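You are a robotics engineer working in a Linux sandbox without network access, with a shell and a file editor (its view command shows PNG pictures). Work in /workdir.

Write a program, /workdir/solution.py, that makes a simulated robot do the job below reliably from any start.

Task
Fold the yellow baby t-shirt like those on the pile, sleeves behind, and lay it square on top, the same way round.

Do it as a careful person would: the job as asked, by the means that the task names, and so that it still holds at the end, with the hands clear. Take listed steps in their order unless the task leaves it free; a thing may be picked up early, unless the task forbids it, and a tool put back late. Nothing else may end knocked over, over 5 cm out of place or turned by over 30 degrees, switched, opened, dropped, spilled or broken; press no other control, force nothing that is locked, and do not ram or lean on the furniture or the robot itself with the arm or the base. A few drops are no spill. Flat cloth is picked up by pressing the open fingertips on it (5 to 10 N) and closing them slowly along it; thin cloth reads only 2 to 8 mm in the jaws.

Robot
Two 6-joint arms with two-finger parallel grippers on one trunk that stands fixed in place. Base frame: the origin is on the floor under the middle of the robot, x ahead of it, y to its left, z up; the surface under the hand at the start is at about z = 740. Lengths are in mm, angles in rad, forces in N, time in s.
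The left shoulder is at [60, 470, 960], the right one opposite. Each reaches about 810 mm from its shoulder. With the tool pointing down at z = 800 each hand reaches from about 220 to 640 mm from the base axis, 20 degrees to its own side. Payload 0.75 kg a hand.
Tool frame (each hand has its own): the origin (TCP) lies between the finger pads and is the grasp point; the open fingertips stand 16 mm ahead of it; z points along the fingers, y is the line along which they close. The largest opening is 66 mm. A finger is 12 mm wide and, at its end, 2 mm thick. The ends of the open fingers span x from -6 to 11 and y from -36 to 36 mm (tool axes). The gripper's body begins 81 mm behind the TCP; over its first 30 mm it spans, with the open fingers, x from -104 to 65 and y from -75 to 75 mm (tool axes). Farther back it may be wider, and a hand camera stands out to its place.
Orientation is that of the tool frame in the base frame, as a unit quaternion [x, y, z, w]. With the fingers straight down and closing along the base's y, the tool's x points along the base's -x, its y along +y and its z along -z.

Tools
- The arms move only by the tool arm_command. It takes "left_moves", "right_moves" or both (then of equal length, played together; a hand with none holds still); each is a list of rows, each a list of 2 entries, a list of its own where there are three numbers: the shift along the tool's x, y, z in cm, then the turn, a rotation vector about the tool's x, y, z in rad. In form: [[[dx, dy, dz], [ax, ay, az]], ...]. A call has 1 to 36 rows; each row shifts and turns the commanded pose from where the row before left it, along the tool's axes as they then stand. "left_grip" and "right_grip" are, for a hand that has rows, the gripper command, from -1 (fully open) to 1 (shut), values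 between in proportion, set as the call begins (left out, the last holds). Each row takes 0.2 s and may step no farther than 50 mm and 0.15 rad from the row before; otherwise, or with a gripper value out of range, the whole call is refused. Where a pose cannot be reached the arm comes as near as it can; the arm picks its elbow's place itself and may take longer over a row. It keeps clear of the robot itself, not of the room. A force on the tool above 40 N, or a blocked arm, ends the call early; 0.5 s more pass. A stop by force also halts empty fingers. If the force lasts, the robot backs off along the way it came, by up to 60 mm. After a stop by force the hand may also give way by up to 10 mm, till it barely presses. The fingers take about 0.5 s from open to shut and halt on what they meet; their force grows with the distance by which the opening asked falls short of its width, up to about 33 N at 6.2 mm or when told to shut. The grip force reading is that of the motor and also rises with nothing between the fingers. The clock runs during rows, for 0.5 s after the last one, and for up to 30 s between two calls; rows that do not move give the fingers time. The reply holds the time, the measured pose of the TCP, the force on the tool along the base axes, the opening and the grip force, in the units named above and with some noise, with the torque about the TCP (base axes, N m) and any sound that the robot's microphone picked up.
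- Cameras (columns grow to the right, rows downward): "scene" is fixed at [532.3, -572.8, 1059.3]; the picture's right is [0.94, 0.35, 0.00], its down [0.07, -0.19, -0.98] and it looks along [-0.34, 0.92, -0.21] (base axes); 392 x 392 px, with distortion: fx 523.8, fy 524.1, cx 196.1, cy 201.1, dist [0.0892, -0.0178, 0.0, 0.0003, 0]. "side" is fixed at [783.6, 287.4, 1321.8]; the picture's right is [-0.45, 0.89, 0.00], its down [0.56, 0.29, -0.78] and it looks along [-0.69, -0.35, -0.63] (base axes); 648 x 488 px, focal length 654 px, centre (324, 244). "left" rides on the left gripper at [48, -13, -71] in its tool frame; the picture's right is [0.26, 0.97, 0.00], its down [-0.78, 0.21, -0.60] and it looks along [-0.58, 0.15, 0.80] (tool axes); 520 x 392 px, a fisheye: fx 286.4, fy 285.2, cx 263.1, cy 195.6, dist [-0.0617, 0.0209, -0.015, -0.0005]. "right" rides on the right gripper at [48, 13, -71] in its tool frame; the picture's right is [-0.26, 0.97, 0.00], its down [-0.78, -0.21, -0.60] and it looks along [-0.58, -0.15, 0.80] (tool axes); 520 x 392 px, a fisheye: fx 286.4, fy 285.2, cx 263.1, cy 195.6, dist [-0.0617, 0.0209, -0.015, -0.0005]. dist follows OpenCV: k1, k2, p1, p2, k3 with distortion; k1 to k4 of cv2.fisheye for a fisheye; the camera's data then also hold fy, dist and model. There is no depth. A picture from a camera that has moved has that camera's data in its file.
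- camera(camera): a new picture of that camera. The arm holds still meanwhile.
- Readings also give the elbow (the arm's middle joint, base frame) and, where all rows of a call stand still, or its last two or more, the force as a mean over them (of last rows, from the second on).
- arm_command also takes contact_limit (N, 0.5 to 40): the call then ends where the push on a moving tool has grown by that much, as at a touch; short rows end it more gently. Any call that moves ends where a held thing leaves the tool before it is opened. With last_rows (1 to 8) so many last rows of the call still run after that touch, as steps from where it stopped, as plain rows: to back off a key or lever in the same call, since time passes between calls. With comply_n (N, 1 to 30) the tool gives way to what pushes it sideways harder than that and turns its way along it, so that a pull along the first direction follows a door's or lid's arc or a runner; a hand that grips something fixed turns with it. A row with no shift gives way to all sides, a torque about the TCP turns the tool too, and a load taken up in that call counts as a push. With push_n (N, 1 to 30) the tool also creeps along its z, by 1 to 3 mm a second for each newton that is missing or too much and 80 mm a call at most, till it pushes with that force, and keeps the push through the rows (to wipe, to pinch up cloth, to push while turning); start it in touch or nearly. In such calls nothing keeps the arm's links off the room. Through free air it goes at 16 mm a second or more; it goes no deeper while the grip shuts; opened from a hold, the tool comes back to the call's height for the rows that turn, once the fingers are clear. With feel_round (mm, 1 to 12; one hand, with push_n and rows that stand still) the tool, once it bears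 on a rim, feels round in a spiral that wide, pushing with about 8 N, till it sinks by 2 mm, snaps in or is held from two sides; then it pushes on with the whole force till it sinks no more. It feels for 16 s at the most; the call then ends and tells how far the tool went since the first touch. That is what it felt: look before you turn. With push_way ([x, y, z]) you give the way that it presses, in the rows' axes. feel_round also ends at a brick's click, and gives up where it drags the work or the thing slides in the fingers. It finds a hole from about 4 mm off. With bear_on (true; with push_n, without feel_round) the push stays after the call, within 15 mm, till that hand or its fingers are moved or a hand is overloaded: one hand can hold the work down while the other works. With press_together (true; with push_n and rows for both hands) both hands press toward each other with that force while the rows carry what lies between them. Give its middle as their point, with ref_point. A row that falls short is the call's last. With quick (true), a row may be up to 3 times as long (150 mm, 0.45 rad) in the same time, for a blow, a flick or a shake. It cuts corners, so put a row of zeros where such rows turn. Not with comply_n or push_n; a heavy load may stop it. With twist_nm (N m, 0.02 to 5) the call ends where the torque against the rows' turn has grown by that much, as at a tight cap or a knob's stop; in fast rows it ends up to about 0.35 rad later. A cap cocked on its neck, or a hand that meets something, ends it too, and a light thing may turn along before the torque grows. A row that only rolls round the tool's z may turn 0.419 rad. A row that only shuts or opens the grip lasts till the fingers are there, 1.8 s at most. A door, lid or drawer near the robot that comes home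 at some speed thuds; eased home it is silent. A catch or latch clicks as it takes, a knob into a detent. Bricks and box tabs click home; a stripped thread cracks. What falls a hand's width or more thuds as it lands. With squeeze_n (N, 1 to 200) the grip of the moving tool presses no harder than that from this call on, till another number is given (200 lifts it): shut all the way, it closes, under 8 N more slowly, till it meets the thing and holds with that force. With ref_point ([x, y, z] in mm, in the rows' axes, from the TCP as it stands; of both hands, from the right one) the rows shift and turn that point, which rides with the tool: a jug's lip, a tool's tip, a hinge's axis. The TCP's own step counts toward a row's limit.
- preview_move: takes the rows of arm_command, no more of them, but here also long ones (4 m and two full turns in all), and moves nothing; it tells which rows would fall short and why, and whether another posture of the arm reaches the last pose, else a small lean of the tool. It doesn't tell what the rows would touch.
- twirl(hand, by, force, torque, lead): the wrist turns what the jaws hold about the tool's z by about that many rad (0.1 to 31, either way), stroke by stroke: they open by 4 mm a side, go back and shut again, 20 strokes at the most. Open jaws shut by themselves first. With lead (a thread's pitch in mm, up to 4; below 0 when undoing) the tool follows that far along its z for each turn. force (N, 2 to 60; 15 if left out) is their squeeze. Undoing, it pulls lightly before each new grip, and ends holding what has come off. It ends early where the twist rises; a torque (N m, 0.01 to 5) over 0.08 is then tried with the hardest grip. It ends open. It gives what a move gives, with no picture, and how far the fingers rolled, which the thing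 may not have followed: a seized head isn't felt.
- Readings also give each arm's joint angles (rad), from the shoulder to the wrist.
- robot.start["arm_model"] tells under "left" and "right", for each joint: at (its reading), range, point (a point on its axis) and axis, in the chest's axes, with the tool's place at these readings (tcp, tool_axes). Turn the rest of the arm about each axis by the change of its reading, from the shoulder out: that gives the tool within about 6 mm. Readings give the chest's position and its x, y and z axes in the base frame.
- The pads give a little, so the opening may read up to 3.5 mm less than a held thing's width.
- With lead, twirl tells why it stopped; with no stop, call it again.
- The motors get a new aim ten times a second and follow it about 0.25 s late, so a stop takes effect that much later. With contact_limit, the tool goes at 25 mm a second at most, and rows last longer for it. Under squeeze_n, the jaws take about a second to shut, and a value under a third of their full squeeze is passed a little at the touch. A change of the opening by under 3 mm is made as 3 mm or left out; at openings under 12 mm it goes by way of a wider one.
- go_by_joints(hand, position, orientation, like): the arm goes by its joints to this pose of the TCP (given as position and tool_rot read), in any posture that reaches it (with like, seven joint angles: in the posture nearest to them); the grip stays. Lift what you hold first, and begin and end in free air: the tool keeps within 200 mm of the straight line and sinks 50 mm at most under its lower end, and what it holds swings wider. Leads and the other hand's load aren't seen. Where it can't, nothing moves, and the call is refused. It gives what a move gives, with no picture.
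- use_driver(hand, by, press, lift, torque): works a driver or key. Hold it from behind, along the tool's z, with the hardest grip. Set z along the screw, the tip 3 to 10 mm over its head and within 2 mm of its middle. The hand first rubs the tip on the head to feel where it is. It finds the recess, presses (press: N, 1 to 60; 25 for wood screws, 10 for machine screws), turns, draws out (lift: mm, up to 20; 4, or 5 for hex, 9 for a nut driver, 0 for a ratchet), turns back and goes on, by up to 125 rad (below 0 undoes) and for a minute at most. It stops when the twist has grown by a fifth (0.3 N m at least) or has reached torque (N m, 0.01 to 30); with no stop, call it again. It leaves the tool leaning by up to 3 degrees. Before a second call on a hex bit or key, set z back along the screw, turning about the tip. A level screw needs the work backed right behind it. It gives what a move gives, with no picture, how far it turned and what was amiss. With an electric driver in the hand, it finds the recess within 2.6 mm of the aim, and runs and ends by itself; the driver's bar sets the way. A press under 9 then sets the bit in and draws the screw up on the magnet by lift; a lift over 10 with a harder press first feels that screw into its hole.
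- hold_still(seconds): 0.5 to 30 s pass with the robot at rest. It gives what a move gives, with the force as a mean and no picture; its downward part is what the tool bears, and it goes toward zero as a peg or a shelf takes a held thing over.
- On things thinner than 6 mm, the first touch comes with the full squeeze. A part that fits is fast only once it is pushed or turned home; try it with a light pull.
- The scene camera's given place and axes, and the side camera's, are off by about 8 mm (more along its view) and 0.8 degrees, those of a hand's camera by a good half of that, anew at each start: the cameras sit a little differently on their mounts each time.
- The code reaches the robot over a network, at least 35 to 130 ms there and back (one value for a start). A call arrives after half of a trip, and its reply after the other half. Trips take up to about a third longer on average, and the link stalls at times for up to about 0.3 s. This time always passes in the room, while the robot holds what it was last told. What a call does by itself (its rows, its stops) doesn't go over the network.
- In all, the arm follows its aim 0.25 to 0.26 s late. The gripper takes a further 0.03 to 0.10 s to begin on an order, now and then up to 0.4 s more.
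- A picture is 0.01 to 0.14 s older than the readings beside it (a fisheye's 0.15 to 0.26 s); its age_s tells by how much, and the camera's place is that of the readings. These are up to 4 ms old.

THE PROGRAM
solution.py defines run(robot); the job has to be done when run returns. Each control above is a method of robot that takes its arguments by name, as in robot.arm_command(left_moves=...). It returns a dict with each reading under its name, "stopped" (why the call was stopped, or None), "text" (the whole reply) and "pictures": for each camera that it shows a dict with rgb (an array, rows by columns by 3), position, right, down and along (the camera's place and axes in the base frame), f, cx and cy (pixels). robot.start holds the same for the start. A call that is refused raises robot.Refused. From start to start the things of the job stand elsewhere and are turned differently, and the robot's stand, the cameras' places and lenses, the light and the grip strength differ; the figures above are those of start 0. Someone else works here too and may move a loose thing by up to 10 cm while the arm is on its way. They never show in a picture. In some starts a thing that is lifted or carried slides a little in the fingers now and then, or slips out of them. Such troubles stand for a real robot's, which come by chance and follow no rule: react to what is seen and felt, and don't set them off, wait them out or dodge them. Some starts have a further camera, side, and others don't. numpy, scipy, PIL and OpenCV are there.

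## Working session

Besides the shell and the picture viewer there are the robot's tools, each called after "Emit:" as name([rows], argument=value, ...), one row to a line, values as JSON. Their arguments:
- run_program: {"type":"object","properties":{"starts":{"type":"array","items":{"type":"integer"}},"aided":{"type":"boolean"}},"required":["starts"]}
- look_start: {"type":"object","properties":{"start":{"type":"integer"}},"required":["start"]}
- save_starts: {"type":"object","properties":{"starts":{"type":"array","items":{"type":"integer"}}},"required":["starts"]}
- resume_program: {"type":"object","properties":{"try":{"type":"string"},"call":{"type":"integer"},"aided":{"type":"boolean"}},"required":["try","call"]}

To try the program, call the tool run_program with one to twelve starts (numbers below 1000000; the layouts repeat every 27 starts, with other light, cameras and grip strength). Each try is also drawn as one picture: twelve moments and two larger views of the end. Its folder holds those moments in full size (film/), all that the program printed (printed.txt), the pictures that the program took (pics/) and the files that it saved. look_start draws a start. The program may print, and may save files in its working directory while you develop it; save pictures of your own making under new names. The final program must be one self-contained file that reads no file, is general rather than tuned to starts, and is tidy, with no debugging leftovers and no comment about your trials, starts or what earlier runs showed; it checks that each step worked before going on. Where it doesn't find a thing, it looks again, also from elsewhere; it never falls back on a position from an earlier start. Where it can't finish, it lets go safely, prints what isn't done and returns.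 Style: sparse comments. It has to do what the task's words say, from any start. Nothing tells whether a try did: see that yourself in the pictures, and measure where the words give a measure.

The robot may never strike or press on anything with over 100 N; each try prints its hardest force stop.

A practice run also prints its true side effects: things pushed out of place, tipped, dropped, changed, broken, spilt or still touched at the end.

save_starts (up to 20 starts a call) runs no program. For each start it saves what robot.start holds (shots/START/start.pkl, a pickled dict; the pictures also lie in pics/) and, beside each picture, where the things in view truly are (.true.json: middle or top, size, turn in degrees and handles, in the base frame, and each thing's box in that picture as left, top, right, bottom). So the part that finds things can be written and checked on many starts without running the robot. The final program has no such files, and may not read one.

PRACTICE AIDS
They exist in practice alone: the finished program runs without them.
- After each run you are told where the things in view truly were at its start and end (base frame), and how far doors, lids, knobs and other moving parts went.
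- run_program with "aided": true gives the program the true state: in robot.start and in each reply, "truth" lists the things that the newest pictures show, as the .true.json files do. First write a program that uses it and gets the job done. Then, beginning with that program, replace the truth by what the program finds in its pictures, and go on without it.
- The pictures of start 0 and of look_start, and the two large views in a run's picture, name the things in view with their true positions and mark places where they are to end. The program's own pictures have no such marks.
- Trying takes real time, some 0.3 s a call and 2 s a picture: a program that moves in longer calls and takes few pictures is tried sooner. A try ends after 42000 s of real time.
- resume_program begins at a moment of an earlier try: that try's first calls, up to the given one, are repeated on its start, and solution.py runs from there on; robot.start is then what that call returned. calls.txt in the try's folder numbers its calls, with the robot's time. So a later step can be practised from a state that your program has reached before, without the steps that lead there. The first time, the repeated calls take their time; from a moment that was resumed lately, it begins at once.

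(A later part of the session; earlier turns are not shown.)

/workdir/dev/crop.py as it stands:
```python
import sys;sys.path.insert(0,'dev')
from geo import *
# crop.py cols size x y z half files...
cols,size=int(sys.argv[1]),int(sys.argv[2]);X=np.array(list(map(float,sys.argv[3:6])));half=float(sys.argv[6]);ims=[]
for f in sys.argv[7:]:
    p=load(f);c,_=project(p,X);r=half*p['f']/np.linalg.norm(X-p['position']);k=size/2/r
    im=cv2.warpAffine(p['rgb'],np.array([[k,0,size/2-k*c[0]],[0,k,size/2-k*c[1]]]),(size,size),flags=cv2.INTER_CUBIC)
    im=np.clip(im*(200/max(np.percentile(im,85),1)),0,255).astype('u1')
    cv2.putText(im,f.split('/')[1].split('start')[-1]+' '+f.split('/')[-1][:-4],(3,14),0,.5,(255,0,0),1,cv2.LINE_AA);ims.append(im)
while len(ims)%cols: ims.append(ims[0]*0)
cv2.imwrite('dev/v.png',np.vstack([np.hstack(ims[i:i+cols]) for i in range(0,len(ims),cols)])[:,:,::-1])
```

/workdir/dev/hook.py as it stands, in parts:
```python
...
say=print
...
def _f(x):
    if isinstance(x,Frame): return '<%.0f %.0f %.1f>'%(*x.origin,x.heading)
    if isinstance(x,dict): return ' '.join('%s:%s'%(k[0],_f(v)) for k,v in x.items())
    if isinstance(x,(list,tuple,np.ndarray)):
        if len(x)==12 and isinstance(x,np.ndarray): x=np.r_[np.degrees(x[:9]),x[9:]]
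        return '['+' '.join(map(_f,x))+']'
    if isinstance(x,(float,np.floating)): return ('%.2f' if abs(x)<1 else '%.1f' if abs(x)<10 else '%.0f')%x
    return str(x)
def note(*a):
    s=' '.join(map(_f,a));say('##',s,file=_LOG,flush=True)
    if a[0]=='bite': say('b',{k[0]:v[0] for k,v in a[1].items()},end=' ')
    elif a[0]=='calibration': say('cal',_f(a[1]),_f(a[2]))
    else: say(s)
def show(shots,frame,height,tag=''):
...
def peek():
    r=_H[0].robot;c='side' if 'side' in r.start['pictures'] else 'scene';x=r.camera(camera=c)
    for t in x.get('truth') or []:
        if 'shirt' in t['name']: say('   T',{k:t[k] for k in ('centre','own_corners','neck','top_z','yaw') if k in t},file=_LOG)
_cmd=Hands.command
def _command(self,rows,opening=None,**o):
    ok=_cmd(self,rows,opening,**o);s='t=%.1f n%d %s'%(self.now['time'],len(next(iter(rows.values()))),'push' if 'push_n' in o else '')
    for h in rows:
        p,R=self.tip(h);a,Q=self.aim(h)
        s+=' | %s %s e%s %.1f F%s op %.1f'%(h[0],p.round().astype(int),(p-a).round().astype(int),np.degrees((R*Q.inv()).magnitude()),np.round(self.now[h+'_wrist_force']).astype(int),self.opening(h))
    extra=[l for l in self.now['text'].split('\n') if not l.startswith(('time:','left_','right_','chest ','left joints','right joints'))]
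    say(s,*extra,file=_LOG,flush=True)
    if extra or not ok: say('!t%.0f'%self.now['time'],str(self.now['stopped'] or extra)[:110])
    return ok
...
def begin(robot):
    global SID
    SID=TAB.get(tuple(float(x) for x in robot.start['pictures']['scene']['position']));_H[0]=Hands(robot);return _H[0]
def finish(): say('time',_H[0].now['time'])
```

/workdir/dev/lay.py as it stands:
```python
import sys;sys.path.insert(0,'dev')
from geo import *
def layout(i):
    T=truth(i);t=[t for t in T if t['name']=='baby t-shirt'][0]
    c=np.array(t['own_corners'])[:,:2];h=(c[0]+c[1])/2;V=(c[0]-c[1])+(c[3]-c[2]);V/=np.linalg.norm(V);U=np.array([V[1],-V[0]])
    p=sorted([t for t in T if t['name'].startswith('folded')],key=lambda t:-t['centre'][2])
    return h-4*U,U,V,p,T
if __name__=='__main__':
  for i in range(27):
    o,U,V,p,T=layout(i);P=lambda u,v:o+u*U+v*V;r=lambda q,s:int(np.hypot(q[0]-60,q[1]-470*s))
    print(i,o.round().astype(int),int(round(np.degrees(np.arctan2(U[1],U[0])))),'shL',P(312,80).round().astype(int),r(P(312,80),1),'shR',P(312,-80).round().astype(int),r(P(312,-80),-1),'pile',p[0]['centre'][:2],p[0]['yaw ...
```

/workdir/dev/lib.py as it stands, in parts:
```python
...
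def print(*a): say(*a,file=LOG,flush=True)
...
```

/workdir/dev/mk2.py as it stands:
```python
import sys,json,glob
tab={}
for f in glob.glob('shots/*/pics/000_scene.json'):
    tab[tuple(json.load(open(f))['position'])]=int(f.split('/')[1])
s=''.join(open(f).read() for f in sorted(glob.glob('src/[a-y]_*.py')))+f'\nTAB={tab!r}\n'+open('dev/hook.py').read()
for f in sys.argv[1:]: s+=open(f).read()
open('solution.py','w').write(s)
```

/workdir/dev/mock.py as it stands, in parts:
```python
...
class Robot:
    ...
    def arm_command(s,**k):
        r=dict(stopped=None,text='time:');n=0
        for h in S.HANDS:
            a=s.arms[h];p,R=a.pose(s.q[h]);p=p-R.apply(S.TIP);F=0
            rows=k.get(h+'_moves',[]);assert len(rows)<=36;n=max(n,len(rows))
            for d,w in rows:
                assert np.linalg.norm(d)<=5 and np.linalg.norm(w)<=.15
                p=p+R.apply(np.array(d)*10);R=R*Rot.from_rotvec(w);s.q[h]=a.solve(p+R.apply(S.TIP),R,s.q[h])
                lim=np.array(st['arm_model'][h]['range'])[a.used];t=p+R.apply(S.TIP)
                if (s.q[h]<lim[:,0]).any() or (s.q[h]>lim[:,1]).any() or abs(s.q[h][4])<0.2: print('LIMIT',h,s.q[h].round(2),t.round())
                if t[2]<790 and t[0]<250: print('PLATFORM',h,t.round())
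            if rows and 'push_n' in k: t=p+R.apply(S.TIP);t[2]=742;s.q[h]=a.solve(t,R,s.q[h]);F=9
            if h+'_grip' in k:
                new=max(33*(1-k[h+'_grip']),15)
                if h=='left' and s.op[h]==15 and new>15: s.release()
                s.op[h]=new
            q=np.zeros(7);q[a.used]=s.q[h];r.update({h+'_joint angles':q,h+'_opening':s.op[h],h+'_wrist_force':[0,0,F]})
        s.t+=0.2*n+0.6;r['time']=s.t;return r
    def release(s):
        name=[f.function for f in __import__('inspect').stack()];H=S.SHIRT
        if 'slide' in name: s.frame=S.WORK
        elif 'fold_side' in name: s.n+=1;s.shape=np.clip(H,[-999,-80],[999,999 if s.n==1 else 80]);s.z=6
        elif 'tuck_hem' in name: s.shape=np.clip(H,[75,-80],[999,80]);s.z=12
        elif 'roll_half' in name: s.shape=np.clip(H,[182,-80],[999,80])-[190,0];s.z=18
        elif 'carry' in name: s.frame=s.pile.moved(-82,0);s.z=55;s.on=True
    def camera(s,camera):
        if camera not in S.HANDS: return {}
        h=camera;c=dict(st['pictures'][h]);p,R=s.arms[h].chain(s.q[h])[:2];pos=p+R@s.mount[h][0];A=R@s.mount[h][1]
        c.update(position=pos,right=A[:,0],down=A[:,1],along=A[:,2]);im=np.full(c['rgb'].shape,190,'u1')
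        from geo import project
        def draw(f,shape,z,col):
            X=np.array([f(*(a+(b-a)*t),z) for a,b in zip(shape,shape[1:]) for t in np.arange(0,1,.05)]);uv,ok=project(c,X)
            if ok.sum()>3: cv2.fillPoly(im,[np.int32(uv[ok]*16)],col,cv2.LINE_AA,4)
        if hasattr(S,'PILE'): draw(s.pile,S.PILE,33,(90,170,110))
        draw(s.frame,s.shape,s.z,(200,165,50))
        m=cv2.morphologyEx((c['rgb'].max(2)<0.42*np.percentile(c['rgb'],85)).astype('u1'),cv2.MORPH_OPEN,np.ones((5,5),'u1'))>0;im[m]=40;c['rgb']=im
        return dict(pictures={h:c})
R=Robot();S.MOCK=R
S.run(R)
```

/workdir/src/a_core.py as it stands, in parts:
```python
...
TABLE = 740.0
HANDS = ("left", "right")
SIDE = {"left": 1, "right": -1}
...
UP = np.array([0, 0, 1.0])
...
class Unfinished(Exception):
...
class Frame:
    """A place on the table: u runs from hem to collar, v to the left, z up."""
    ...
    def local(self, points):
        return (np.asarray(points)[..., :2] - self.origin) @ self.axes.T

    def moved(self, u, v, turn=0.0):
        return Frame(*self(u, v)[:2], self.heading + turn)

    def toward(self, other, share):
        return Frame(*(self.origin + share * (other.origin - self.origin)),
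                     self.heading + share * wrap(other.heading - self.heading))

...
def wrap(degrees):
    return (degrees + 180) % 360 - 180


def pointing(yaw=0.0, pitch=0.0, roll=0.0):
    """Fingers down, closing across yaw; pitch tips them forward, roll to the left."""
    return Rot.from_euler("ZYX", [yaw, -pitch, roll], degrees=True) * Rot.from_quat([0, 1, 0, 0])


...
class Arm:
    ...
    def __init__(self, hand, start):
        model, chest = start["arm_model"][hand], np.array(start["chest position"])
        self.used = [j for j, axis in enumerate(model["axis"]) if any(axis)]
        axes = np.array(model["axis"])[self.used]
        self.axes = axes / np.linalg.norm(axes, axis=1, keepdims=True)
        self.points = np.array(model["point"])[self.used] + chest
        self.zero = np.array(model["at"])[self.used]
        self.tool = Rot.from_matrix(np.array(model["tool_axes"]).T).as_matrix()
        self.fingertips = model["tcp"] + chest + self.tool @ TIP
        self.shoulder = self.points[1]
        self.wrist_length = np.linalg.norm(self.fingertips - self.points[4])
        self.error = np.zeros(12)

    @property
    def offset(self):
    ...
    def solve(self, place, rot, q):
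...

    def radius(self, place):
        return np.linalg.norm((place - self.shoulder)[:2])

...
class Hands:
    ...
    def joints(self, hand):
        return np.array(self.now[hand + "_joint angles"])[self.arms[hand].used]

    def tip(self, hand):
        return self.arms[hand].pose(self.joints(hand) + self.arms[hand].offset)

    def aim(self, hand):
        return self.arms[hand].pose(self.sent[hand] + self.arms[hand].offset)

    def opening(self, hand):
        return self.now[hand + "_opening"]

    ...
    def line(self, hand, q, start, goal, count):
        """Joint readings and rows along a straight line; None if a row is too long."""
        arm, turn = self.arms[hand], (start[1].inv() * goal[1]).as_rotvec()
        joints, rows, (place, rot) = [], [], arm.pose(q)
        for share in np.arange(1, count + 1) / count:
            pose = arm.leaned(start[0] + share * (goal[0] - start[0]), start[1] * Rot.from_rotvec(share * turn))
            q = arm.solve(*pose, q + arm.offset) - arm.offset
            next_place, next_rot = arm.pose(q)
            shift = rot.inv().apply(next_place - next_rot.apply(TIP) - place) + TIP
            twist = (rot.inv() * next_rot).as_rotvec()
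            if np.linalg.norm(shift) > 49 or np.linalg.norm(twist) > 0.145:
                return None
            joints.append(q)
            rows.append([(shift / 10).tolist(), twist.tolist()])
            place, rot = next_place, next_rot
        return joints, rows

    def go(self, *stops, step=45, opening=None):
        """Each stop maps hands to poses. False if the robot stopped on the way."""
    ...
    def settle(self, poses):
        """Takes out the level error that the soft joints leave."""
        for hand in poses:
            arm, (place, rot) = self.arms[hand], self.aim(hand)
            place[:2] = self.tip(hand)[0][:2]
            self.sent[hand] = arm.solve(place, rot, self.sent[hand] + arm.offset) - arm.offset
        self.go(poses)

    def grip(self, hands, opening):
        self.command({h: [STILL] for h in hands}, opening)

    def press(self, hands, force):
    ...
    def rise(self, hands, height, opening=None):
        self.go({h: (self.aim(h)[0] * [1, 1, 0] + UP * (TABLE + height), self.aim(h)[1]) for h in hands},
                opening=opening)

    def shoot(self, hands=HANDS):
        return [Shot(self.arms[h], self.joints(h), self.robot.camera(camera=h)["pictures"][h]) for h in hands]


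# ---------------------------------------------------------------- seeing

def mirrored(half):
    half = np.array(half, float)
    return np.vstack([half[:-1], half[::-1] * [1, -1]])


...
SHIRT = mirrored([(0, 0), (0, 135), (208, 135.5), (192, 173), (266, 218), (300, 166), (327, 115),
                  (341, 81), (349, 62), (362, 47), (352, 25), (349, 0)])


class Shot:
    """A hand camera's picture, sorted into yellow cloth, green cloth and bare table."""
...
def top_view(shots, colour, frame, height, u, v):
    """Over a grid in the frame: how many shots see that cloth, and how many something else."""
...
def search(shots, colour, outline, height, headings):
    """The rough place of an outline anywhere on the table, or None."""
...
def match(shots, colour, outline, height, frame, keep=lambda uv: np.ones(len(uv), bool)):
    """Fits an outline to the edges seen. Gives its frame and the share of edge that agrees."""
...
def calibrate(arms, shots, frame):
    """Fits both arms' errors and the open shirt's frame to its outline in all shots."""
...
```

```bash
cd /workdir; for s in 0 1 2 4 7 10 13 19 24 281 335; do echo "== $s"; grep -E '^## (bite|side|slid)' runs/015_start$s/log.txt | cut -c4- | awk '/side2/{print;exit}{print}' | tail -n 7 | cut -c1-110; done
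```

```text
== 0
bite r:[1.9 [8.4 4.9 -5.5]] l:[3.0 [-0.67 1.7 -8.4]]
slid 0.65 <277 -3 3.1>
bite r:[4.3 [4.0 1.6 -6.0]] l:[4.1 [-2.5 0.54 -7.7]]
side1 0.68 <276 -41 5.6> [91 87 83 87 85]
bite l:[5.1 [2.9 -4.7 -7.8]] r:[3.8 [-4.4 0.60 -7.8]]
side2 [[101 107 107 109 117] [87 77 63 57 53]]
== 1
bite l:[3.5 [-1.7 -1.1 0.49]] r:[3.2 [2.0 2.6 5.3]]
slid 0.73 <291 12 0.7>
bite r:[4.9 [3.6 2.4 5.1]] l:[5.1 [-0.46 -2.1 -3.8]]
side1 0.63 <290 -33 4.5> [82 81 81 83 81]
bite l:[4.3 [3.5 -3.4 -1.1]] r:[4.6 [-0.21 -0.65 4.4]]
side2 [[99 105 111 111 103] [77 63 65 67 63]]
== 2
bite l:[3.1 [-2.3 -2.6 1.8]] r:[3.1 [1.1 1.3 4.5]]
slid 0.76 <291 -1 2.1>
bite r:[4.4 [6.0 2.5 4.6]] l:[3.9 [-1.6 -1.3 0.04]]
side1 0.72 <280 -44 5.3> [67 69 73 77 77]
bite l:[4.9 [4.5 -4.3 1.0]] r:[3.1 [2.4 -2.8 2.4]]
side2 [[103 111 113 111 101] [47 49 55 59 59]]
== 4
bite l:[3.9 [0.61 -1.9 -3.5]] r:[3.6 [2.9 3.4 4.3]]
slid 0.73 <285 32 -3.2>
bite r:[5.0 [4.4 2.2 4.8]] l:[5.0 [-0.32 2.3 -4.5]]
side1 0.77 <292 -2 1.1> [79 77 85 87 91]
bite l:[3.1 [6.1 -1.3 -3.2]] r:[5.3 [0.37 -0.49 2.3]]
side2 [[113 125 131 139 137] [61 59 61 61 59]]
== 7
bite l:[4.1 [-0.96 -2.0 -0.30]] r:[3.4 [0.97 5.4 6.0]]
slid 0.67 <288 29 -2.4>
bite r:[2.9 [3.8 4.8 5.7]] l:[4.7 [-2.7 2.1 -2.1]]
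side1 0.72 <283 -9 1.9> [71 73 79 85 85]
bite l:[3.7 [2.6 -2.4 -0.27]] r:[3.7 [4.6 -1.0 2.4]]
side2 [[103 109 115 119 109] [51 53 57 63 65]]
== 10
bite l:[3.3 [4.2 -3.4 0.87]] r:[3.5 [-4.3 -0.80 2.7]]
slid 0.57 <275 25 -0.3>
bite r:[4.4 [6.0 4.9 3.2]] l:[5.3 [-0.08 1.3 -4.1]]
side1 0.70 <277 -20 3.0> [63 63 67 69 67]
bite l:[4.8 [4.2 -6.4 -0.05]] r:[4.6 [0.64 -2.9 3.3]]
side2 [[101 109 115 117 119] [37 39 43 47 49]]
== 13
bite l:[3.4 [0.72 -4.7 -4.7]] r:[3.1 [2.7 2.8 3.2]]
slid 0.71 <282 -10 4.1>
bite r:[4.2 [5.5 1.8 3.0]] l:[4.4 [-0.71 -0.15 -6.5]]
side1 0.82 <287 -35 5.1> [77 77 85 87 87]
bite l:[3.6 [1.8 -5.5 -5.7]] r:[5.0 [0.47 -1.3 -0.30]]
side2 [[123 135 137 137 105] [61 63 61 59 59]]
== 19
slid 0.61 <270 35 -7.4>
bite l:[3.8 [3.6 -2.7 -0.50]] r:[3.1 [-1.8 0.33 0.03]]
slid 0.65 <287 15 -0.6>
bite r:[4.8 [4.6 4.4 -0.20]] l:[4.2 [4.7 -0.99 -1.2]]
side1 0.78 <287 -24 1.7> [69 79 85 87 77]
bite l:[4.2 [5.3 -3.9 0.07]] r:[3.6 [-1.9 -1.2 -2.3]]
side2 [[113 111 109 113 117] [55 59 67 73 63]]
== 24
slid 0.67 <269 24 -2.5>
bite l:[3.2 [-2.1 -2.0 -6.4]] r:[3.1 [4.1 2.6 -0.47]]
slid 0.69 <291 20 -1.3>
bite r:[4.3 [7.5 3.9 -1.7]] l:[4.9 [-6.1 -2.9 -10]]
side1 0.77 <292 -15 0.3> [87 83 85 87 79]
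bite l:[4.2 [5.5 -4.3 -7.8]] r:[3.9 [-2.3 -2.9 -6.0]]
side2 [[119 127 133 131 109] [80 65 71 67 59]]
== 281
bite l:[3.8 [-1.0 -1.4 -2.2]] r:[3.5 [-0.28 2.5 -4.1]]
slid 0.71 <281 18 -1.0>
bite r:[4.2 [6.2 3.6 -4.8]] l:[3.7 [0.68 4.9 -5.6]]
side1 0.70 <289 -22 1.1> [73 77 83 81 85]
bite l:[4.5 [6.4 -0.42 -1.9]] r:[4.8 [-1.6 -0.66 -6.9]]
side2 [[97 107 111 109 97] [57 63 67 71 71]]
== 335
bite l:[3.2 [-2.7 0.56 -6.2]] r:[3.2 [-0.23 3.9 -0.10]]
slid 0.67 <276 16 0.6>
bite r:[3.2 [4.4 1.3 -0.65]] l:[4.8 [0.06 5.5 -11]]
side1 0.76 <287 -14 2.0> [81 81 87 87 89]
bite l:[4.4 [1.3 -0.07 -7.6]] r:[3.2 [-1.2 -1.3 -4.0]]
side2 [[103 115 121 121 101] [69 65 65 65 61]]
```

```bash
cd /workdir; for s in 1 2 10; do echo "== $s"; awk '/^## side2/{f=1} f{print} /^## tuck/{c=1} c&&/^   T/{exit}' runs/015_start$s/log.txt | cut -c1-230; done
```

```text
== 1
## side2 [[99 105 111 111 103] [77 63 65 67 63]]
   T {'centre': [469.0, 3.0, 747.0], 'own_corners': [[295.0, 27.0, 742.0], [317.0, -110.0, 742.0], [554.0, 26.0, 741.0], [565.0, 7.0, 745.0]], 'neck': [621.0, 17.0, 742.0], 'top_z': 768.0}
   T {'centre': [438.0, -334.0, 770.0], 'yaw': -95.0}
   T {'centre': [434.0, -347.0, 750.0], 'yaw': -97.0}
t=74.9 n17  | l [378  55 767] e[ 6 -4  9] 1.0 F[ 1 -1  3] op 44.0 | r [376 -68 764] e[-8  2  6] 0.8 F[0 0 2] op 44.0
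t=75.7 n1  | l [372  61 758] e[-1  2  2] 0.7 F[ 3 -2  0] op 44.0 | r [381 -73 758] e[-4 -2  2] 0.6 F[-4 -3  2] op 44.0
t=77.9 n8 push | l [373  59 741] e[  0  -1 -15] 1.5 F[-4  3  8] op 44.0 | r [384 -70 749] e[ 0  1 -7] 0.8 F[-4 -4  9] op 44.0
t=83.6 n1  | l [376  59 741] e[ 3 -1 12] 1.2 F[-1  1  7] op 6.5 | r [385 -69 748] e[ 0  2 11] 0.9 F[-3 -2  8] op 6.2
## bite l:[6.5 [0.61 2.7 -4.7]] r:[6.2 [-2.0 -1.6 1.9]]
t=86.0 n9  | l [456  68 850] e[-3  4  2] 0.7 F[-6  4  0] op 6.2 | r [467 -62 850] e[-5 -3  2] 0.6 F[-6 -5  1] op 4.6
   T {'centre': [496.0, 7.0, 782.0], 'own_corners': [[437.0, 39.0, 782.0], [443.0, -82.0, 783.0], [538.0, 28.0, 741.0], [549.0, 9.0, 745.0]], 'neck': [605.0, 20.0, 742.0], 'top_z': 872.0}
   T {'centre': [438.0, -334.0, 770.0], 'yaw': -95.0}
   T {'centre': [434.0, -347.0, 750.0], 'yaw': -97.0}
t=88.7 n10  | l [366  57 755] e[2 2 1] 0.8 F[ 3 -2 -1] op 6.2 | r [381 -73 753] e[ 4 -5 -1] 0.5 F[6 3 0] op 4.6
t=89.7 n1  | l [366  58 755] e[1 3 1] 0.6 F[ 2 -2 -3] op 33.2 | r [379 -74 752] e[ 2 -5 -2] 0.7 F[ 4  3 -2] op 32.7
t=90.7 n2  | l [357  67 823] e[ 3  3 -2] 0.2 F[ 4 -3 -3] op 33.2 | r [369 -82 822] e[ 1 -2 -3] 0.4 F[ 4  3 -2] op 32.7
t=94.4 n15  | l [ 338  136 1033] e[-2  6  3] 0.9 F[-5  5 -3] op 65.9 | r [ 338 -134 1033] e[-2 -4  3] 0.9 F[-6 -5 -2] op 65.6
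## tuck 73 313 [[91 97 97 81] [87 87 87 64]]
   T {'centre': [463.0, 4.0, 750.0], 'own_corners': [[414.0, 29.0, 742.0], [382.0, -98.0, 742.0], [531.0, 28.0, 741.0], [542.0, 9.0, 745.0]], 'neck': [599.0, 21.0, 742.0], 'top_z': 778.0}
== 2
## side2 [[103 111 113 111 101] [47 49 55 59 59]]
   T {'centre': [468.0, -2.0, 747.0], 'own_corners': [[291.0, 21.0, 742.0], [301.0, -49.0, 741.0], [554.0, 15.0, 741.0], [557.0, -1.0, 751.0]], 'neck': [620.0, 13.0, 742.0], 'top_z': 769.0}
   T {'centre': [337.0, -366.0, 770.0], 'yaw': -61.0}
   T {'centre': [337.0, -372.0, 750.0], 'yaw': -64.0}
t=76.9 n17  | l [386  56 769] e[ 9 -3 11] 1.0 F[ 1 -1  2] op 43.7 | r [379 -63 766] e[-6  1  8] 0.5 F[0 1 1] op 43.9
t=77.8 n1  | l [380  64 759] e[3 5 3] 0.4 F[ 4 -3 -1] op 43.7 | r [382 -69 760] e[-3 -4  4] 0.3 F[-4 -3  1] op 43.9
t=80.1 n8 push | l [379  60 742] e[  1   1 -14] 0.7 F[-2  2  6] op 43.7 | r [385 -63 746] e[  0   2 -10] 0.9 F[-4 -4 10] op 44.2
t=85.7 n1  | l [380  57 744] e[ 3 -2 13] 1.4 F[1 1 3] op 5.7 | r [387 -63 745] e[ 2  2 11] 1.1 F[-3 -1  7] op 6.2
## bite l:[5.7 [0.19 1.2 -2.1]] r:[6.2 [-0.07 -1.6 -0.93]]
t=88.4 n10  | l [469  64 862] e[-6  2  4] 0.9 F[-6  5  1] op 5.7 | r [480 -60 861] e[-2 -4  3] 0.4 F[-7 -4  0] op 6.0
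   T {'centre': [505.0, 2.0, 788.0], 'own_corners': [[462.0, 38.0, 778.0], [461.0, -34.0, 787.0], [542.0, 16.0, 741.0], [545.0, 1.0, 751.0]], 'neck': [607.0, 13.0, 742.0], 'top_z': 878.0}
   T {'centre': [337.0, -366.0, 770.0], 'yaw': -61.0}
   T {'centre': [337.0, -372.0, 750.0], 'yaw': -64.0}
t=91.5 n11  | l [370  57 755] e[0 2 1] 0.7 F[ 4 -3 -3] op 5.7 | r [383 -66 753] e[ 6 -4 -1] 1.1 F[ 4  4 -1] op 6.0
t=92.5 n1  | l [369  58 754] e[0 3 0] 0.7 F[ 4 -4 -3] op 32.8 | r [380 -67 752] e[ 2 -4 -2] 0.7 F[ 2  2 -2] op 33.0
t=93.6 n2  | l [361  66 825] e[2 1 0] 0.6 F[ 4 -3 -2] op 32.8 | r [371 -76 821] e[ 3 -3 -4] 0.4 F[ 5  3 -3] op 33.0
t=97.4 n15  | l [ 338  134 1035] e[-2  4  5] 1.4 F[-6  5 -4] op 65.8 | r [ 337 -134 1032] e[-3 -4  2] 0.6 F[-5 -6 -2] op 66.0
## tuck 79 327 [[81 87 89 75] [79 83 85 75]]
   T {'centre': [468.0, 0.0, 751.0], 'own_corners': [[437.0, 40.0, 749.0], [415.0, -35.0, 742.0], [536.0, 16.0, 741.0], [539.0, 1.0, 751.0]], 'neck': [601.0, 15.0, 742.0], 'top_z': 776.0}
== 10
## side2 [[101 109 115 117 119] [37 39 43 47 49]]
   T {'centre': [460.0, 25.0, 747.0], 'own_corners': [[298.0, 42.0, 742.0], [284.0, -13.0, 742.0], [539.0, 49.0, 741.0], [573.0, 32.0, 742.0]], 'neck': [611.0, 27.0, 742.0], 'top_z': 770.0}
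   T {'centre': [438.0, -453.0, 770.0], 'yaw': -79.0}
t=72.8 n17  | l [374  70 767] e[ 8 -5  9] 0.9 F[ 0 -1  1] op 43.6 | r [367 -34 769] e[-6  2 11] 0.9 F[1 1 2] op 44.0
t=73.6 n1  | l [366  77 757] e[0 2 1] 0.3 F[ 4 -3 -1] op 43.6 | r [371 -40 763] e[-2 -3  7] 0.5 F[-3 -1  2] op 44.0
t=75.8 n8 push | l [368  75 741] e[  2   1 -15] 1.1 F[-3  4  8] op 43.3 | r [372 -37 745] e[ -1   0 -11] 0.8 F[-3 -4  8] op 44.0
t=81.4 n1  | l [368  75 741] e[ 2  0 12] 1.3 F[-3  2  7] op 6.2 | r [374 -36 745] e[ 1  1 12] 0.9 F[-1 -1  5] op 6.6
## bite l:[6.2 [-0.54 3.2 -5.4]] r:[6.6 [-1.3 -2.4 -1.1]]
t=83.8 n9  | l [447  81 853] e[-6  4  5] 0.5 F[-6  4  0] op 5.7 | r [454 -31 851] e[-6 -3  3] 1.0 F[-6 -5  0] op 6.6
   T {'centre': [484.0, 30.0, 783.0], 'own_corners': [[425.0, 57.0, 793.0], [436.0, -2.0, 776.0], [522.0, 52.0, 741.0], [556.0, 34.0, 742.0]], 'neck': [594.0, 30.0, 742.0], 'top_z': 872.0}
   T {'centre': [438.0, -453.0, 770.0], 'yaw': -79.0}
   T {'centre': [438.0, -456.0, 750.0], 'yaw': -81.0}
t=86.5 n10  | l [361  76 758] e[3 5 4] 0.5 F[ 3 -3 -1] op 5.7 | r [365 -38 752] e[-1 -4 -2] 1.1 F[ 5  5 -2] op 6.6
t=87.5 n1  | l [361  76 757] e[3 5 3] 0.5 F[ 4 -3 -1] op 32.8 | r [364 -39 751] e[-1 -4 -3] 1.0 F[ 4  5 -2] op 33.4
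t=88.7 n2  | l [349  86 824] e[ 1  6 -1] 0.3 F[ 4 -4 -2] op 32.8 | r [356 -49 821] e[ 0 -4 -4] 1.0 F[ 4  5 -2] op 33.4
t=92.3 n15  | l [ 337  136 1034] e[-3  6  4] 0.9 F[-5  7 -4] op 65.8 | r [ 338 -134 1033] e[-2 -4  3] 1.2 F[-5 -6 -3] op 66.0
## tuck 67 319 [[85 87 89 71] [77 83 85 79]]
   T {'centre': [453.0, 27.0, 751.0], 'own_corners': [[397.0, 59.0, 751.0], [413.0, 0.0, 746.0], [516.0, 50.0, 741.0], [550.0, 33.0, 742.0]], 'neck': [588.0, 29.0, 742.0], 'top_z': 777.0}
```

```bash
cd /workdir; python3 dev/crop.py 4 400 400 20 780 170 runs/015_start1/pics/064_side.png runs/015_start7/pics/064_side.png runs/015_start7/pics/072_side.png runs/015_start7/pics/098_side.png 2>&1 | tail -1; ls runs/015_start1/pics | grep -E 'side.png|scene.png' | tr '\n' ' '
```

```text
000_scene.png 000_side.png 024_side.png 032_side.png 040_side.png 048_side.png 056_side.png 064_side.png 073_side.png 081_side.png 089_side.png 100_side.png 102_side.png 109_side.png 
```

```bash
cd /workdir; cp -r src src_015; python3 - <<'E'
import re
s=open('src/a_core.py').read()
s=s.replace('''        self.error = np.zeros(12)

    @property''','''        self.error, self.low = np.zeros(12), 0.0

    @property''')
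s=s.replace('''    def radius(self, place):''','''    def true_pose(self, q):
        place, rot = self.pose(q + self.offset)
        return place - UP * self.low, rot

    def readings(self, place, rot, q):
        """The joint readings, near q, at which the fingertips truly have this pose."""
        return self.solve(place + UP * self.low, rot, q + self.offset) - self.offset

    def radius(self, place):''')
s=s.replace('''        return self.arms[hand].pose(self.joints(hand) + self.arms[hand].offset)''','''        return self.arms[hand].true_pose(self.joints(hand))''')
s=s.replace('''        return self.arms[hand].pose(self.sent[hand] + self.arms[hand].offset)''','''        return self.arms[hand].true_pose(self.sent[hand])''')
s=s.replace('''            q = arm.solve(*pose, q + arm.offset) - arm.offset
''','''            q = arm.readings(*pose, q)
''')
s=s.replace('''            arm, (place, rot) = self.arms[hand], self.aim(hand)
            place[:2] = self.tip(hand)[0][:2]
            self.sent[hand] = arm.solve(place, rot, self.sent[hand] + arm.offset) - arm.offset''','''            place, rot = self.aim(hand)
            place[:2] = self.tip(hand)[0][:2]
            self.sent[hand] = self.arms[hand].readings(place, rot, self.sent[hand])''')
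s=s.replace('''            arm, (place, rot) = self.arms[hand], self.aim(hand)
            place[2] = self.tip(hand)[0][2] - 12
            self.sent[hand] = arm.solve(place, rot, self.sent[hand] + arm.offset) - arm.offset''','''            place, rot = self.aim(hand)
            place[2] = self.tip(hand)[0][2] - 12
            self.sent[hand] = self.arms[hand].readings(place, rot, self.sent[hand])''')
s=s.replace('''    def shoot(self, hands=HANDS):
        return [Shot(self.arms[h], self.joints(h), self.robot.camera(camera=h)["pictures"][h]) for h in hands]
''','''    def shoot(self, hands=HANDS):
        return [Shot(self.arms[h], self.joints(h), self.robot.camera(camera=h)["pictures"][h]) for h in hands]

    def look(self, poses, *via):
        """Pictures from these poses, taken once the arms have come to rest."""
        self.go(*via, poses, poses, poses, opening=66)
        return self.shoot(list(poses))
''')
s=s.replace('''(341, 81), (349, 62), (362, 47), (352, 25), (349, 0)])
''','''(341, 81), (349, 62), (362, 47), (352, 25), (349, 0)])
PILE = mirrored([(-88, 0), (-88, 52), (-73, 70), (-8, 77), (49, 78), (69, 70), (75, 48), (83, 42), (75, 22), (74, 0)])
PILE_TOP = 40
''')
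open('src/a_core.py','w').write(s)
E
cat > src/b_fold.py <<'E'


class Footprint:
    """The yellow cloth as seen from above, in a frame."""

    def __init__(self, shots, frame, height):
        self.frame, self.u, self.v = frame, np.arange(-180, 480, 2.0), np.arange(-280, 282, 2.0)
        cloth, other = top_view(shots, "yellow", frame, height, self.u, self.v)
        mask = cv2.morphologyEx(((cloth > 0) & (other == 0)).astype("u1"), cv2.MORPH_OPEN, np.ones((3, 3), "u1"))
        loops = cv2.findContours(mask, cv2.RETR_EXTERNAL, cv2.CHAIN_APPROX_NONE)[0]
        if not loops or max(map(cv2.contourArea, loops)) < 2000:
            raise Unfinished("the shirt is not where it should be")
        loop = max(loops, key=cv2.contourArea)
        self.mask = cv2.drawContours(0 * mask, [loop], -1, 1, -1) > 0
        corners = cv2.approxPolyDP(loop, 1.2, True)[:, 0]
        self.outline = np.c_[self.u[corners[:, 1]], self.v[corners[:, 0]]][np.r_[:len(corners), 0]]

    def side(self, sign, u0, u1, rank=50):
        """How far the left (+1) or right (-1) edge lies out between u0 and u1."""
        rows = self.mask[(self.u >= u0) & (self.u <= u1)]
        reach = [np.max(sign * self.v[row]) + 1 for row in rows if row.any()]
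        return np.percentile(reach, rank) if reach else 0.0

    def end(self, sign, v0, v1, rank=50):
        """The u of the far (+1) or near (-1) edge between v0 and v1."""
        columns = self.mask.T[(self.v >= min(v0, v1)) & (self.v <= max(v0, v1))]
        reach = [np.max(sign * self.u[column]) + 1 for column in columns if column.any()]
        return sign * np.percentile(reach, rank) if reach else 0.0

    def centred(self, u0, u1):
        """The frame on the middle line of the stretch from u0 to u1."""
        stations = np.linspace(u0, u1, 9)
        middles = [(self.side(1, u - 8, u + 8) - self.side(-1, u - 8, u + 8)) / 2 for u in stations]
        slope, shift = np.polyfit(stations, middles, 1)
        return self.frame.moved(0, shift, np.degrees(np.arctan(slope)))


# ---------------------------------------------------------------- folding

WORK = Frame(262, 52, -3)
P = dict(w_top=70, w_hem=62, tuck=100, inset=20, tuck_open=44, side_open=42, force=6.5, least=3.5, hem=62, yaw=45)


def both(x, y, z, yaw, pitch, roll=0):
    return {h: (np.array([x, SIDE[h] * y, z], float), pointing(SIDE[h] * yaw, pitch, SIDE[h] * roll)) for h in HANDS}


def overhead(x=350, y=30):
    return {h: (place + [0, y, 0], rot) for h, (place, rot) in both(x, 125, 1020, 0, -15, -10).items()}


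def find_shirt(hands):
    """Looks at the open shirt from three places, which also calibrates arms and cameras."""
    for shift in (0, 60, -40):
        views = both(410 + shift, 185, 1000, -90, -15), both(420 + shift, 135, 885, -90, 15), overhead(340, 0)
        shots = [shot for view in views for shot in hands.look(view)]
        frame = search(shots, "yellow", SHIRT, 2, range(-180, 180, 6))
        if frame:
            frame, agreement = calibrate(list(hands.arms.values()), shots, frame)
            note("calibration", agreement, frame, [a.error for a in hands.arms.values()])
            if agreement > 0.55:
                return frame
    raise Unfinished("no open yellow shirt was found")


def pinch(hands, poses, opening, least, force=6.5):
    """Presses the open fingertips on the cloth and closes them."""
    todo = list(poses)
    for attempt in range(4):
        def above(height):
            # Under load the fingertips creep away from the shoulder.
            return {h: (poses[h][0] + UP * height + 4 * (hands.arms[h].shoulder - poses[h][0]) * [1, 1, 0]
                        / hands.arms[h].radius(poses[h][0]), poses[h][1]) for h in todo}

        if attempt:
            hands.grip(todo, opening)
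        hands.go(above(30 if attempt else 75), above(12), opening=min(66, opening + 4 * attempt))
        hands.settle(above(10))
        hands.press(todo, min(10, force + 1.5 * attempt))
        hands.grip(todo, 0)
        note("bite", {h: (hands.opening(h), hands.tip(h)[0] - poses[h][0]) for h in todo})
        todo = [h for h in todo if hands.opening(h) < (least if attempt < 2 else 1.0)]
        if not todo:
            return
    raise Unfinished("the cloth could not be picked up")


def pinch_flat(hands, poses, opening, least, force=6.5):
    """Pinches the open shirt; the touch also tells how high the fingertips truly are."""
    pinch(hands, poses, opening, least, force)
    for hand, arm in hands.arms.items():
        arm.low = float(np.clip(arm.low + hands.tip(hand)[0][2] - TABLE - 1, -12, 12))


def holding(hands):
    return all(hands.opening(h) > 0.6 for h in HANDS)


def slide(hands, frame, goal):
    """Draws the open shirt over the table by two places on its leading edge."""
    du, dv = frame.local(goal(150, 0)) - [150, 0]
    sign = 1 if dv > 0 else -1
    far, near = HANDS[::sign]
    if abs(dv) < 0.9 * du and all(hands.arms[h].radius(frame(312, SIDE[h] * 90)) < 690 for h in HANDS):
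        spots = {h: (312, SIDE[h] * 90, -15 * SIDE[h], 25) for h in HANDS}
    elif abs(dv) < -0.6 * du:
        spots = {h: (35, SIDE[h] * 100, 0, 5) for h in HANDS}
    else:
        hem_u = next((u for u in range(40, 120, 5) if frame(u, sign * 100)[0] > 262), 120)
        lean = np.clip((frame(hem_u, sign * 100)[0] - 250) / 2.5, 5, 20)
        spots = {far: (276, sign * 152, -15 * sign, 22), near: (hem_u, sign * 100, 15 * sign, lean)}

    def at(place, z):
        return {h: (place(u, v, z), pointing(place.heading + yaw, pitch)) for h, (u, v, yaw, pitch) in spots.items()}

    pinch_flat(hands, at(frame, 0), 38, 1.8)
    hands.go(at(frame, 22), at(frame.toward(goal, 0.5), 18), at(goal, 12), at(goal, 0), step=22)
    hands.grip(HANDS, 40)
    hands.rise(HANDS, 80)


def arrange(hands, frame):
    """Brings the open shirt to where both hands reach all of it."""
    for _ in range(3):
        middle = WORK.local(frame(170, 0)) - [170, 0]
        if -16 < middle[0] < 25 and -25 < middle[1] < 18 and abs(frame.heading - WORK.heading) < 6:
            break
        slide(hands, frame, WORK)
        shots = hands.look(overhead())
        frame = search(shots, "yellow", SHIRT, 2, range(-60, 61, 6))
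        if not frame:
            raise Unfinished("the shirt no longer lies open")
        frame, agreement = match(shots, "yellow", SHIRT, 2, frame)
        note("slid", agreement, frame)
        show(shots, frame, 2)
    return frame


def fold_side(hands, frame, sign):
    """Lifts one side along the fold's line, so that it hangs, and lays the body back over it."""
    far, near = HANDS[::sign]

    def at(inward=0, z_far=0, z_near=0, twist=0):
        return {far: (frame(308, sign * (P["w_top"] - inward), z_far), pointing(frame.heading - 20 * sign * twist, 25)),
                near: (frame(26, sign * (P["w_hem"] - inward), z_near), pointing(frame.heading + 20 * sign * twist, 5))}

    pinch_flat(hands, at(twist=1), P["side_open"], P["least"], P["force"])
    hands.go(at(25, 75, 75), at(108, 162, 118), at(65, 120, 60), at(15, 68, 34), at(-8, 30, 18), at(-15, 6, 6), step=21)
    hands.grip(HANDS, 30)
    hands.go(at(-20, 75, 75))


def fold_sides(hands, frame):
    fold_side(hands, frame, -1)
    shots = hands.look(overhead())
    frame, agreement = match(shots, "yellow", SHIRT, 2, frame, lambda uv: uv[:, 1] > -40)
    cloth = Footprint(shots, frame, 9)
    note("side1", agreement, frame, [cloth.side(-1, u - 15, u + 15) for u in (25, 100, 180, 250, 310)])
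    show(shots, frame, 9)
    fold_side(hands, frame, 1)
    shots = hands.look(overhead())
    cloth = Footprint(shots, Footprint(shots, frame, 9).centred(40, 300), 9)
    note("side2", cloth.frame, [sum(cloth.side(s, u - 15, u + 15) for s in (1, -1)) for u in (25, 100, 180, 250, 310)])
    show(shots, cloth.frame, 9)
    return cloth
E
cat > src/c_pile.py <<'E'


# ---------------------------------------------------------------- the pile

def over_pile(x, y):
    return {"right": (np.array([np.clip(x - 10, 310, 470), y + 25, 1000.0]), pointing(0, -15))}


def find_pile(hands, x=400, y=-390):
    """The green top piece. Its print lies toward the fold, away from the collar."""
    for dx, dy in ((0, 0), (0, 170), (90, -150), (0, 350)):
        shots = hands.look(over_pile(x + dx, y + dy))
        frame = search(shots, "green", PILE, 33, range(0, 90, 6))
        if not frame:
            continue
        if np.linalg.norm(frame.origin - [x + dx, y + dy]) > 70:
            shots = hands.look(over_pile(*frame.origin))
            frame = search(shots, "green", PILE, 33, range(0, 90, 6)) or frame
        frame = match(shots, "green", PILE, 33, frame)[0]
        grid = np.arange(-66, 67, 3.0)
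        u, v = grid[np.argwhere(top_view(shots, "green", frame, PILE_TOP, grid, grid)[1] > 0)].T
        if len(u) > 60:
            quarters = np.round(np.arctan2(-v.mean(), -u.mean()) / (np.pi / 2))
            frame, agreement = match(shots, "green", PILE, 33, frame.moved(0, 0, 90 * quarters))
            frame.heading = wrap(frame.heading)
            note("pile", agreement, frame)
            if agreement > 0.5:
                return frame
    raise Unfinished("the pile was not found")


def strokes(start, end, way):
    """For pushes along the pile's direction way between poses (x, y, heading):
    where along the side to push, and whether the pile would follow."""
    turn = np.radians(wrap(end[..., 2] - start[..., 2]))
    first = np.radians(start[..., 2] + way)
    shift = (end[..., 0] - start[..., 0] + 1j * (end[..., 1] - start[..., 1])) * np.exp(-1j * (first + turn / 2))
    offset = -(65 ** 2 * turn + 80 * shift.imag) / np.maximum(shift.real, 1)
    possible = (shift.real > 12) & (np.abs(offset) < 50) & (np.abs(shift.imag) < 0.5 * shift.real)
    offset = np.clip(offset, -30, 30)
    for pose, angle, back in ((start, first, 105), (end, first + turn, 80)):
        tip = pose[..., 0] + 1j * pose[..., 1] + (1j * offset - back) * np.exp(1j * angle)
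        wrist = tip - 50 * np.exp(1j * angle)
        possible &= (tip.real > 272) & (np.abs(wrist - (60 - 470j)) < 560)
    return offset, possible


def plan_push(start, goal, slack):
    """The next push toward the goal: the pile's pose after it, its direction and offset."""
    start, goal = (np.r_[f.origin, f.heading] for f in (start, goal))
    steps = np.r_[-6:7, 8:40:3, -8:-40:-3]
    misses = np.stack(np.meshgrid(5 * steps[np.abs(steps) < 25], 5 * steps, 4 * steps[np.abs(steps) < 15]), -1).reshape(-1, 3)
    ends = goal + misses
    error = np.linalg.norm(misses / slack, axis=1)
    ways = (0, 90, 180, -90)
    one_more = np.any([strokes(ends, goal, way)[1] for way in ways], axis=0)
    cost = np.minimum(error, np.where(one_more, 0.8 + 0.03 * error, 2 + 0.03 * error))
    cost[(ends[:, 0] < 305) | (ends[:, 1] > max(start[1], goal[1]) + 5)] = np.inf
    options = []
    for way in ways:
        offset, possible = strokes(start, ends, way)
        total = np.where(possible, cost + (0.3 if way % 180 == 0 else 0) + np.abs(offset) / 400, np.inf)
        best = np.argmin(total)
        options.append((total[best], way, offset[best], tuple(ends[best])))
    total, way, offset, end = min(options)
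    if total == np.inf:
        raise Unfinished("the pile cannot be pushed from any side")
    return Frame(*end), way, offset


def push(hands, start, end, way, offset):
    """Pushes the pile along an arc, with two open fingertips low on its side."""
    turn = wrap(end.heading - start.heading)
    chord = complex(*(end.origin - start.origin))
    half = 88 if way == 0 else 76

    def at(share, gap=0, z=5):
        spin = np.radians(turn) * 1j + 1e-9
        centre = complex(*start.origin) + chord * np.expm1(spin * share) / np.expm1(spin)
        side = Frame(centre.real, centre.imag, start.heading + way + share * turn)
        return {"right": (side(-half - 5 - gap, offset, z), pointing(side.heading, 22))}

    hands.go(at(0, 25, 120), at(0, 22, 8), opening=66)
    hands.settle(at(0, 20))
    hands.go(*[at(share) for share in np.linspace(0, 1, 2 + int(abs(chord) / 40))], at(1), step=21)
    hands.go(at(1, 12, 12), at(1, 18, 120))


def move_pile(hands, frame, goal, slack, locate):
    """Pushes until the pile lies at the goal within the slack (x, y, heading)."""
    for _ in range(6):
        miss = np.r_[frame.origin - goal.origin, wrap(frame.heading - goal.heading)]
        if np.all(np.abs(miss) <= slack):
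            return frame
        end, way, offset = plan_push(frame, goal, slack)
        note("push", end, way, offset)
        push(hands, frame, end, way, offset)
        frame = locate(end)
    raise Unfinished("the pile could not be pushed into place")
E
cat > src/d_lay.py <<'E'


# ---------------------------------------------------------------- laying it on the pile

def lay_hem(hands, cloth, pile):
    """Takes the strip near its hem and lays that end face down at the pile's collar edge."""
    length = P["tuck"]
    u = cloth.end(-1, -50, 50) + length
    reach = {h: max(52, cloth.side(SIDE[h], u - 20, u + 20) - P["inset"]) for h in HANDS}
    start = cloth.frame.moved(u, (reach["left"] - reach["right"]) / 2)
    end = pile.moved(P["hem"] + 52 - length, 0)
    half = sum(reach.values()) / 2

    def at(frame, du=0, z=0, out=0):
        return {h: (frame(du, SIDE[h] * (half + out), z), pointing(frame.heading - 90 * SIDE[h], 28)) for h in HANDS}

    pinch(hands, at(start, z=6), P["tuck_open"], 4.0, 7)
    top = end.moved(length - 5, 0)
    hands.go(at(start, 15, 55), at(start.toward(top, 0.3), 15, length + 45), at(top, 0, PILE_TOP + length + 5), step=22)
    peek()
    hands.go(at(end, length - 20, PILE_TOP + length - 22), at(end, 20, PILE_TOP + 30), at(end, 0, PILE_TOP + 14), step=15)
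    hands.grip(HANDS, 33)
    hands.go(at(end, -10, PILE_TOP + 85, 10))


def lay_top(hands, shots, pile):
    """Lifts the shoulders, pays the body out along the pile and lays the chest back over it."""
    cloth = Footprint(shots, pile, 9)
    far = cloth.end(1, -100, 100, 80)
    cloth = Footprint(shots, cloth.centred(far - 120, far - 30), 9)
    spots = {}
    for hand in HANDS:
        edge = cloth.end(1, SIDE[hand] * 50, SIDE[hand] * 64)
        spots[hand] = cloth.frame(edge - 28, SIDE[hand] * max(55, cloth.side(SIDE[hand], edge - 50, edge - 20) - 23))
    line = spots["left"] - spots["right"]
    start = Frame(*(spots["right"] + line / 2)[:2], np.degrees(np.arctan2(-line[0], line[1])))
    half = np.linalg.norm(line) / 2
    note("shoulders", pile.local(start.origin), start.heading - pile.heading, half)

    def at(frame, u, z, out=0):
        return {h: (frame(u, SIDE[h] * (half + out), z), pointing(frame.heading - P["yaw"] * SIDE[h], 25)) for h in HANDS}

    pinch(hands, at(start, 0, 6), 46, 3.5, 7.5)
    fold = P["hem"] + 40 - P["tuck"]
    free = 305 - (P["hem"] - fold)
    hands.go(at(start, -15, 70), at(start.toward(pile, 0.3), 0, PILE_TOP + 0.62 * free),
             at(pile, fold + 40, PILE_TOP + free + 5), step=25)
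    peek()
    hands.go(at(pile, fold - 25, PILE_TOP + free - 5), at(pile, -115, PILE_TOP + 140), step=18)
    peek()
    hands.go(at(pile, -70, PILE_TOP + 125), at(pile, -5, PILE_TOP + 85), at(pile, 40, PILE_TOP + 42),
             at(pile, 54, PILE_TOP + 16), step=15)
    hands.grip(HANDS, 40)
    hands.go(at(pile, 60, PILE_TOP + 95, 10))


def report(hands, pile):
    shots = hands.look(overhead(pile.origin[0] - 10, pile.origin[1] + 50))
    cloth = Footprint(shots, pile, PILE_TOP + 14)
    note("laid", cloth.end(-1, -55, 55, 80), cloth.end(1, -60, 60, 85),
         [[cloth.side(s, u - 12, u + 12) for u in (-55, 0, 50)] for s in (1, -1)])
    show(shots, pile.moved(-160, 0), PILE_TOP + 14)
    return cloth


def job(hands):
    strip = fold_sides(hands, arrange(hands, find_shirt(hands)))
    hands.go({"left": overhead(350, 130)["left"]})
    home = find_pile(hands)
    edge = strip.frame(110, -strip.side(-1, 20, 200, 90))
    pile = move_pile(hands, home, Frame(352, edge[1] - 116, 26), [22, 14, 9], lambda end: find_pile(hands, *end.origin))
    shots = hands.look(overhead())
    strip = Footprint(shots, Footprint(shots, strip.frame, 9).centred(40, 300), 9)
    show(shots, strip.frame, 9)
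    lay_hem(hands, strip, pile)
    shots = hands.look(overhead(380, -30))
    show(shots, pile.moved(-110, 0), 25)
    lay_top(hands, shots, pile)
    outline = report(hands, pile).outline

    def locate(guess):
        shots = hands.look(over_pile(*guess.origin))
        rough = search(shots, "yellow", outline, PILE_TOP + 14, guess.heading + np.arange(-30, 31, 6))
        frame, agreement = match(shots, "yellow", outline, PILE_TOP + 14, rough or guess)
        note("stack", agreement, frame)
        show(shots, frame.moved(-160, 0), PILE_TOP + 14)
        return frame

    hands.go({"left": overhead(350, 130)["left"]})
    move_pile(hands, pile, home, [20, 20, 12], locate)
E
cat > dev/f2.py <<'E'

VAR={}
def run(robot):
    hands=begin(robot);P.update(VAR.get(SID,{}));say(SID,VAR.get(SID))
    try: job(hands)
    except Unfinished as e: say('UNFINISHED',e)
    finally: finish()
E
python3 - <<'E'
s=open('/workdir/dev/hook.py').read()
s=s.replace("'chest ','left joints','right joints'))]","'chest ','left joints','right joints')) and 'stops so far' not in l]")
s=s.replace("if 'shirt' in t['name']: say(","if 'shirt' in t['name']: say(")
s=s.replace("    if a[0]=='bite': say('b',{k[0]:v[0] for k,v in a[1].items()},end=' ')\n    elif a[0]=='calibration': say('cal',_f(a[1]),_f(a[2]))\n    else: say(s)","    if a[0] in('side2','laid'): say(s)")
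s=s.replace("if extra or not ok: say('!t%.0f'%self.now['time'],str(self.now['stopped'] or extra)[:110])","if extra or not ok: say('!t%.0f'%self.now['time'],end=' ')")
open('/workdir/dev/hook.py','w').write(s)
s=open('/workdir/dev/mock.py').read()
a=s.index("        elif 'tuck_hem'");b=s.index("    def camera")
s=s[:a]+"""        elif 'lay_hem' in name: s.frame=s.pile.moved(-100,0,0);s.shape=np.clip(H,[100,-75],[999,75]);s.z=9
        elif 'lay_top' in name: s.shape=np.clip(H,[182,-78],[999,78])-[275,0];s.frame=s.pile;s.z=54;s.on=True
"""+s[b:]
s=s.replace("elif 'fold_side' in name: s.n+=1;s.shape=np.clip(H,[-999,-80],[999,999 if s.n==1 else 80]);s.z=6","elif 'fold_side' in name: s.n+=1;s.shape=np.clip(H,[-999,-72],[999,999 if s.n==1 else 72]);s.z=6;s.frame=s.frame.moved(0,-40 if s.n==1 else 28)")
s=s.replace("R=Robot();S.MOCK=R","""R=Robot();S.MOCK=R;_push=S.push
def push(hands,start,end,way,offset):
    _push(hands,start,end,way,offset);R.pile=end;print('push',S._f(start),S._f(end),way,round(offset))
    if getattr(R,'on',0): R.frame=end
S.push=push""")
s=s.replace("if t[2]<790 and t[0]<250: print('PLATFORM',h,t.round())","if t[2]<790 and t[0]<250: print('PLATFORM',h,t.round())\n                s.worst=max(getattr(s,'worst',0),np.linalg.norm(a.pose(s.q[h])[0]-t))")
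s+="print('worst',R.worst)\n"
open('/workdir/dev/mock.py','w').write(s)
E
python3 dev/mk2.py dev/f2.py; for i in 0 21 24; do timeout 250 python3 dev/mock.py $i 2>&1 | tail -12; done
```

```text
0 None
side2 <261 39 -3.0> [142 142 144 146 146]
UNFINISHED the pile was not found
time 67.99999999999999
worst 0.0661268951491112
21 None
side2 <261 38 -2.8> [142 142 146 146 144]
UNFINISHED the pile was not found
time 69.19999999999999
worst 0.0582521527964124
24 None
side2 <260 39 -2.9> [142 142 146 146 146]
UNFINISHED the pile was not found
time 70.0
worst 0.06731331303583947
```

```bash
cd /workdir; python3 - <<'E'
s=open('/workdir/dev/mock.py').read()
s=s.replace("if hasattr(S,'PILE'): draw(s.pile,S.PILE,33,(90,170,110))","draw(s.pile,S.PILE,33,(90,170,110));a=np.linspace(0,6.29,12);draw(s.pile,np.c_[-50+28*np.cos(a),45*np.sin(a)],40,(220,220,215))")
open('/workdir/dev/mock.py','w').write(s)
E
for i in 0 21 24; do timeout 250 python3 dev/mock.py $i 2>&1 | tail -12; done; grep '##' /tmp/mock/log.txt | grep -v bite | cut -c1-150
```

```text
0 None
side2 <261 39 -3.0> [142 142 144 146 146]
push <339 -351 36.0> <347 -184 6.0> 90 30
push <347 -183 6.1> <352 -154 26.0> 90 -15
laid -93 85 [[79 77 79] [79 79 79]]
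push <352 -153 26.1> <354 -346 28.0> -90 30
time 140.79999999999998
worst 0.058292366516833435
21 None
side2 <261 38 -2.8> [142 142 146 146 144]
push <386 -266 41.1> <352 -157 26.0> 90 30
laid -93 83 [[79 79 79] [79 79 79]]
push <353 -157 26.1> <386 -266 41.1> -90 13
time 127.59999999999998
worst 0.0582521527964124
24 None
side2 <260 39 -2.9> [142 142 146 146 146]
push <344 -443 -5.9> <352 -155 26.0> 90 8
laid -93 85 [[79 79 79] [79 79 79]]
push <351 -154 26.2> <344 -443 -5.9> -90 25
time 132.59999999999997
worst 0.05842562304534449
## calibration 1.0 <281 -140 26.0> [[0.04 0.17 0.09 0.09 -0.14 0.03 0.04 0.10 0.09 -0.89 0.47 0.71] [0.07 0.19 -0.00 0.09 -0.03 -0.04 0.10 -0.00 -0.00
## slid 1.0 <260 52 -3.0>
## side1 1.0 <259 14 -3.2> [73 73 75 73 73]
## side2 <260 39 -2.9> [142 142 146 146 146]
## pile 1.0 <344 -443 -5.9>
## push <352 -155 26.0> 90 8.1
## pile 1.0 <351 -154 26.2>
## shoulders [225 -0.68] -1.2 55
## laid -93 85 [[79 79 79] [79 79 79]]
## push <344 -443 -5.9> -90 25
## stack 1.0 <344 -442 -5.8>
```

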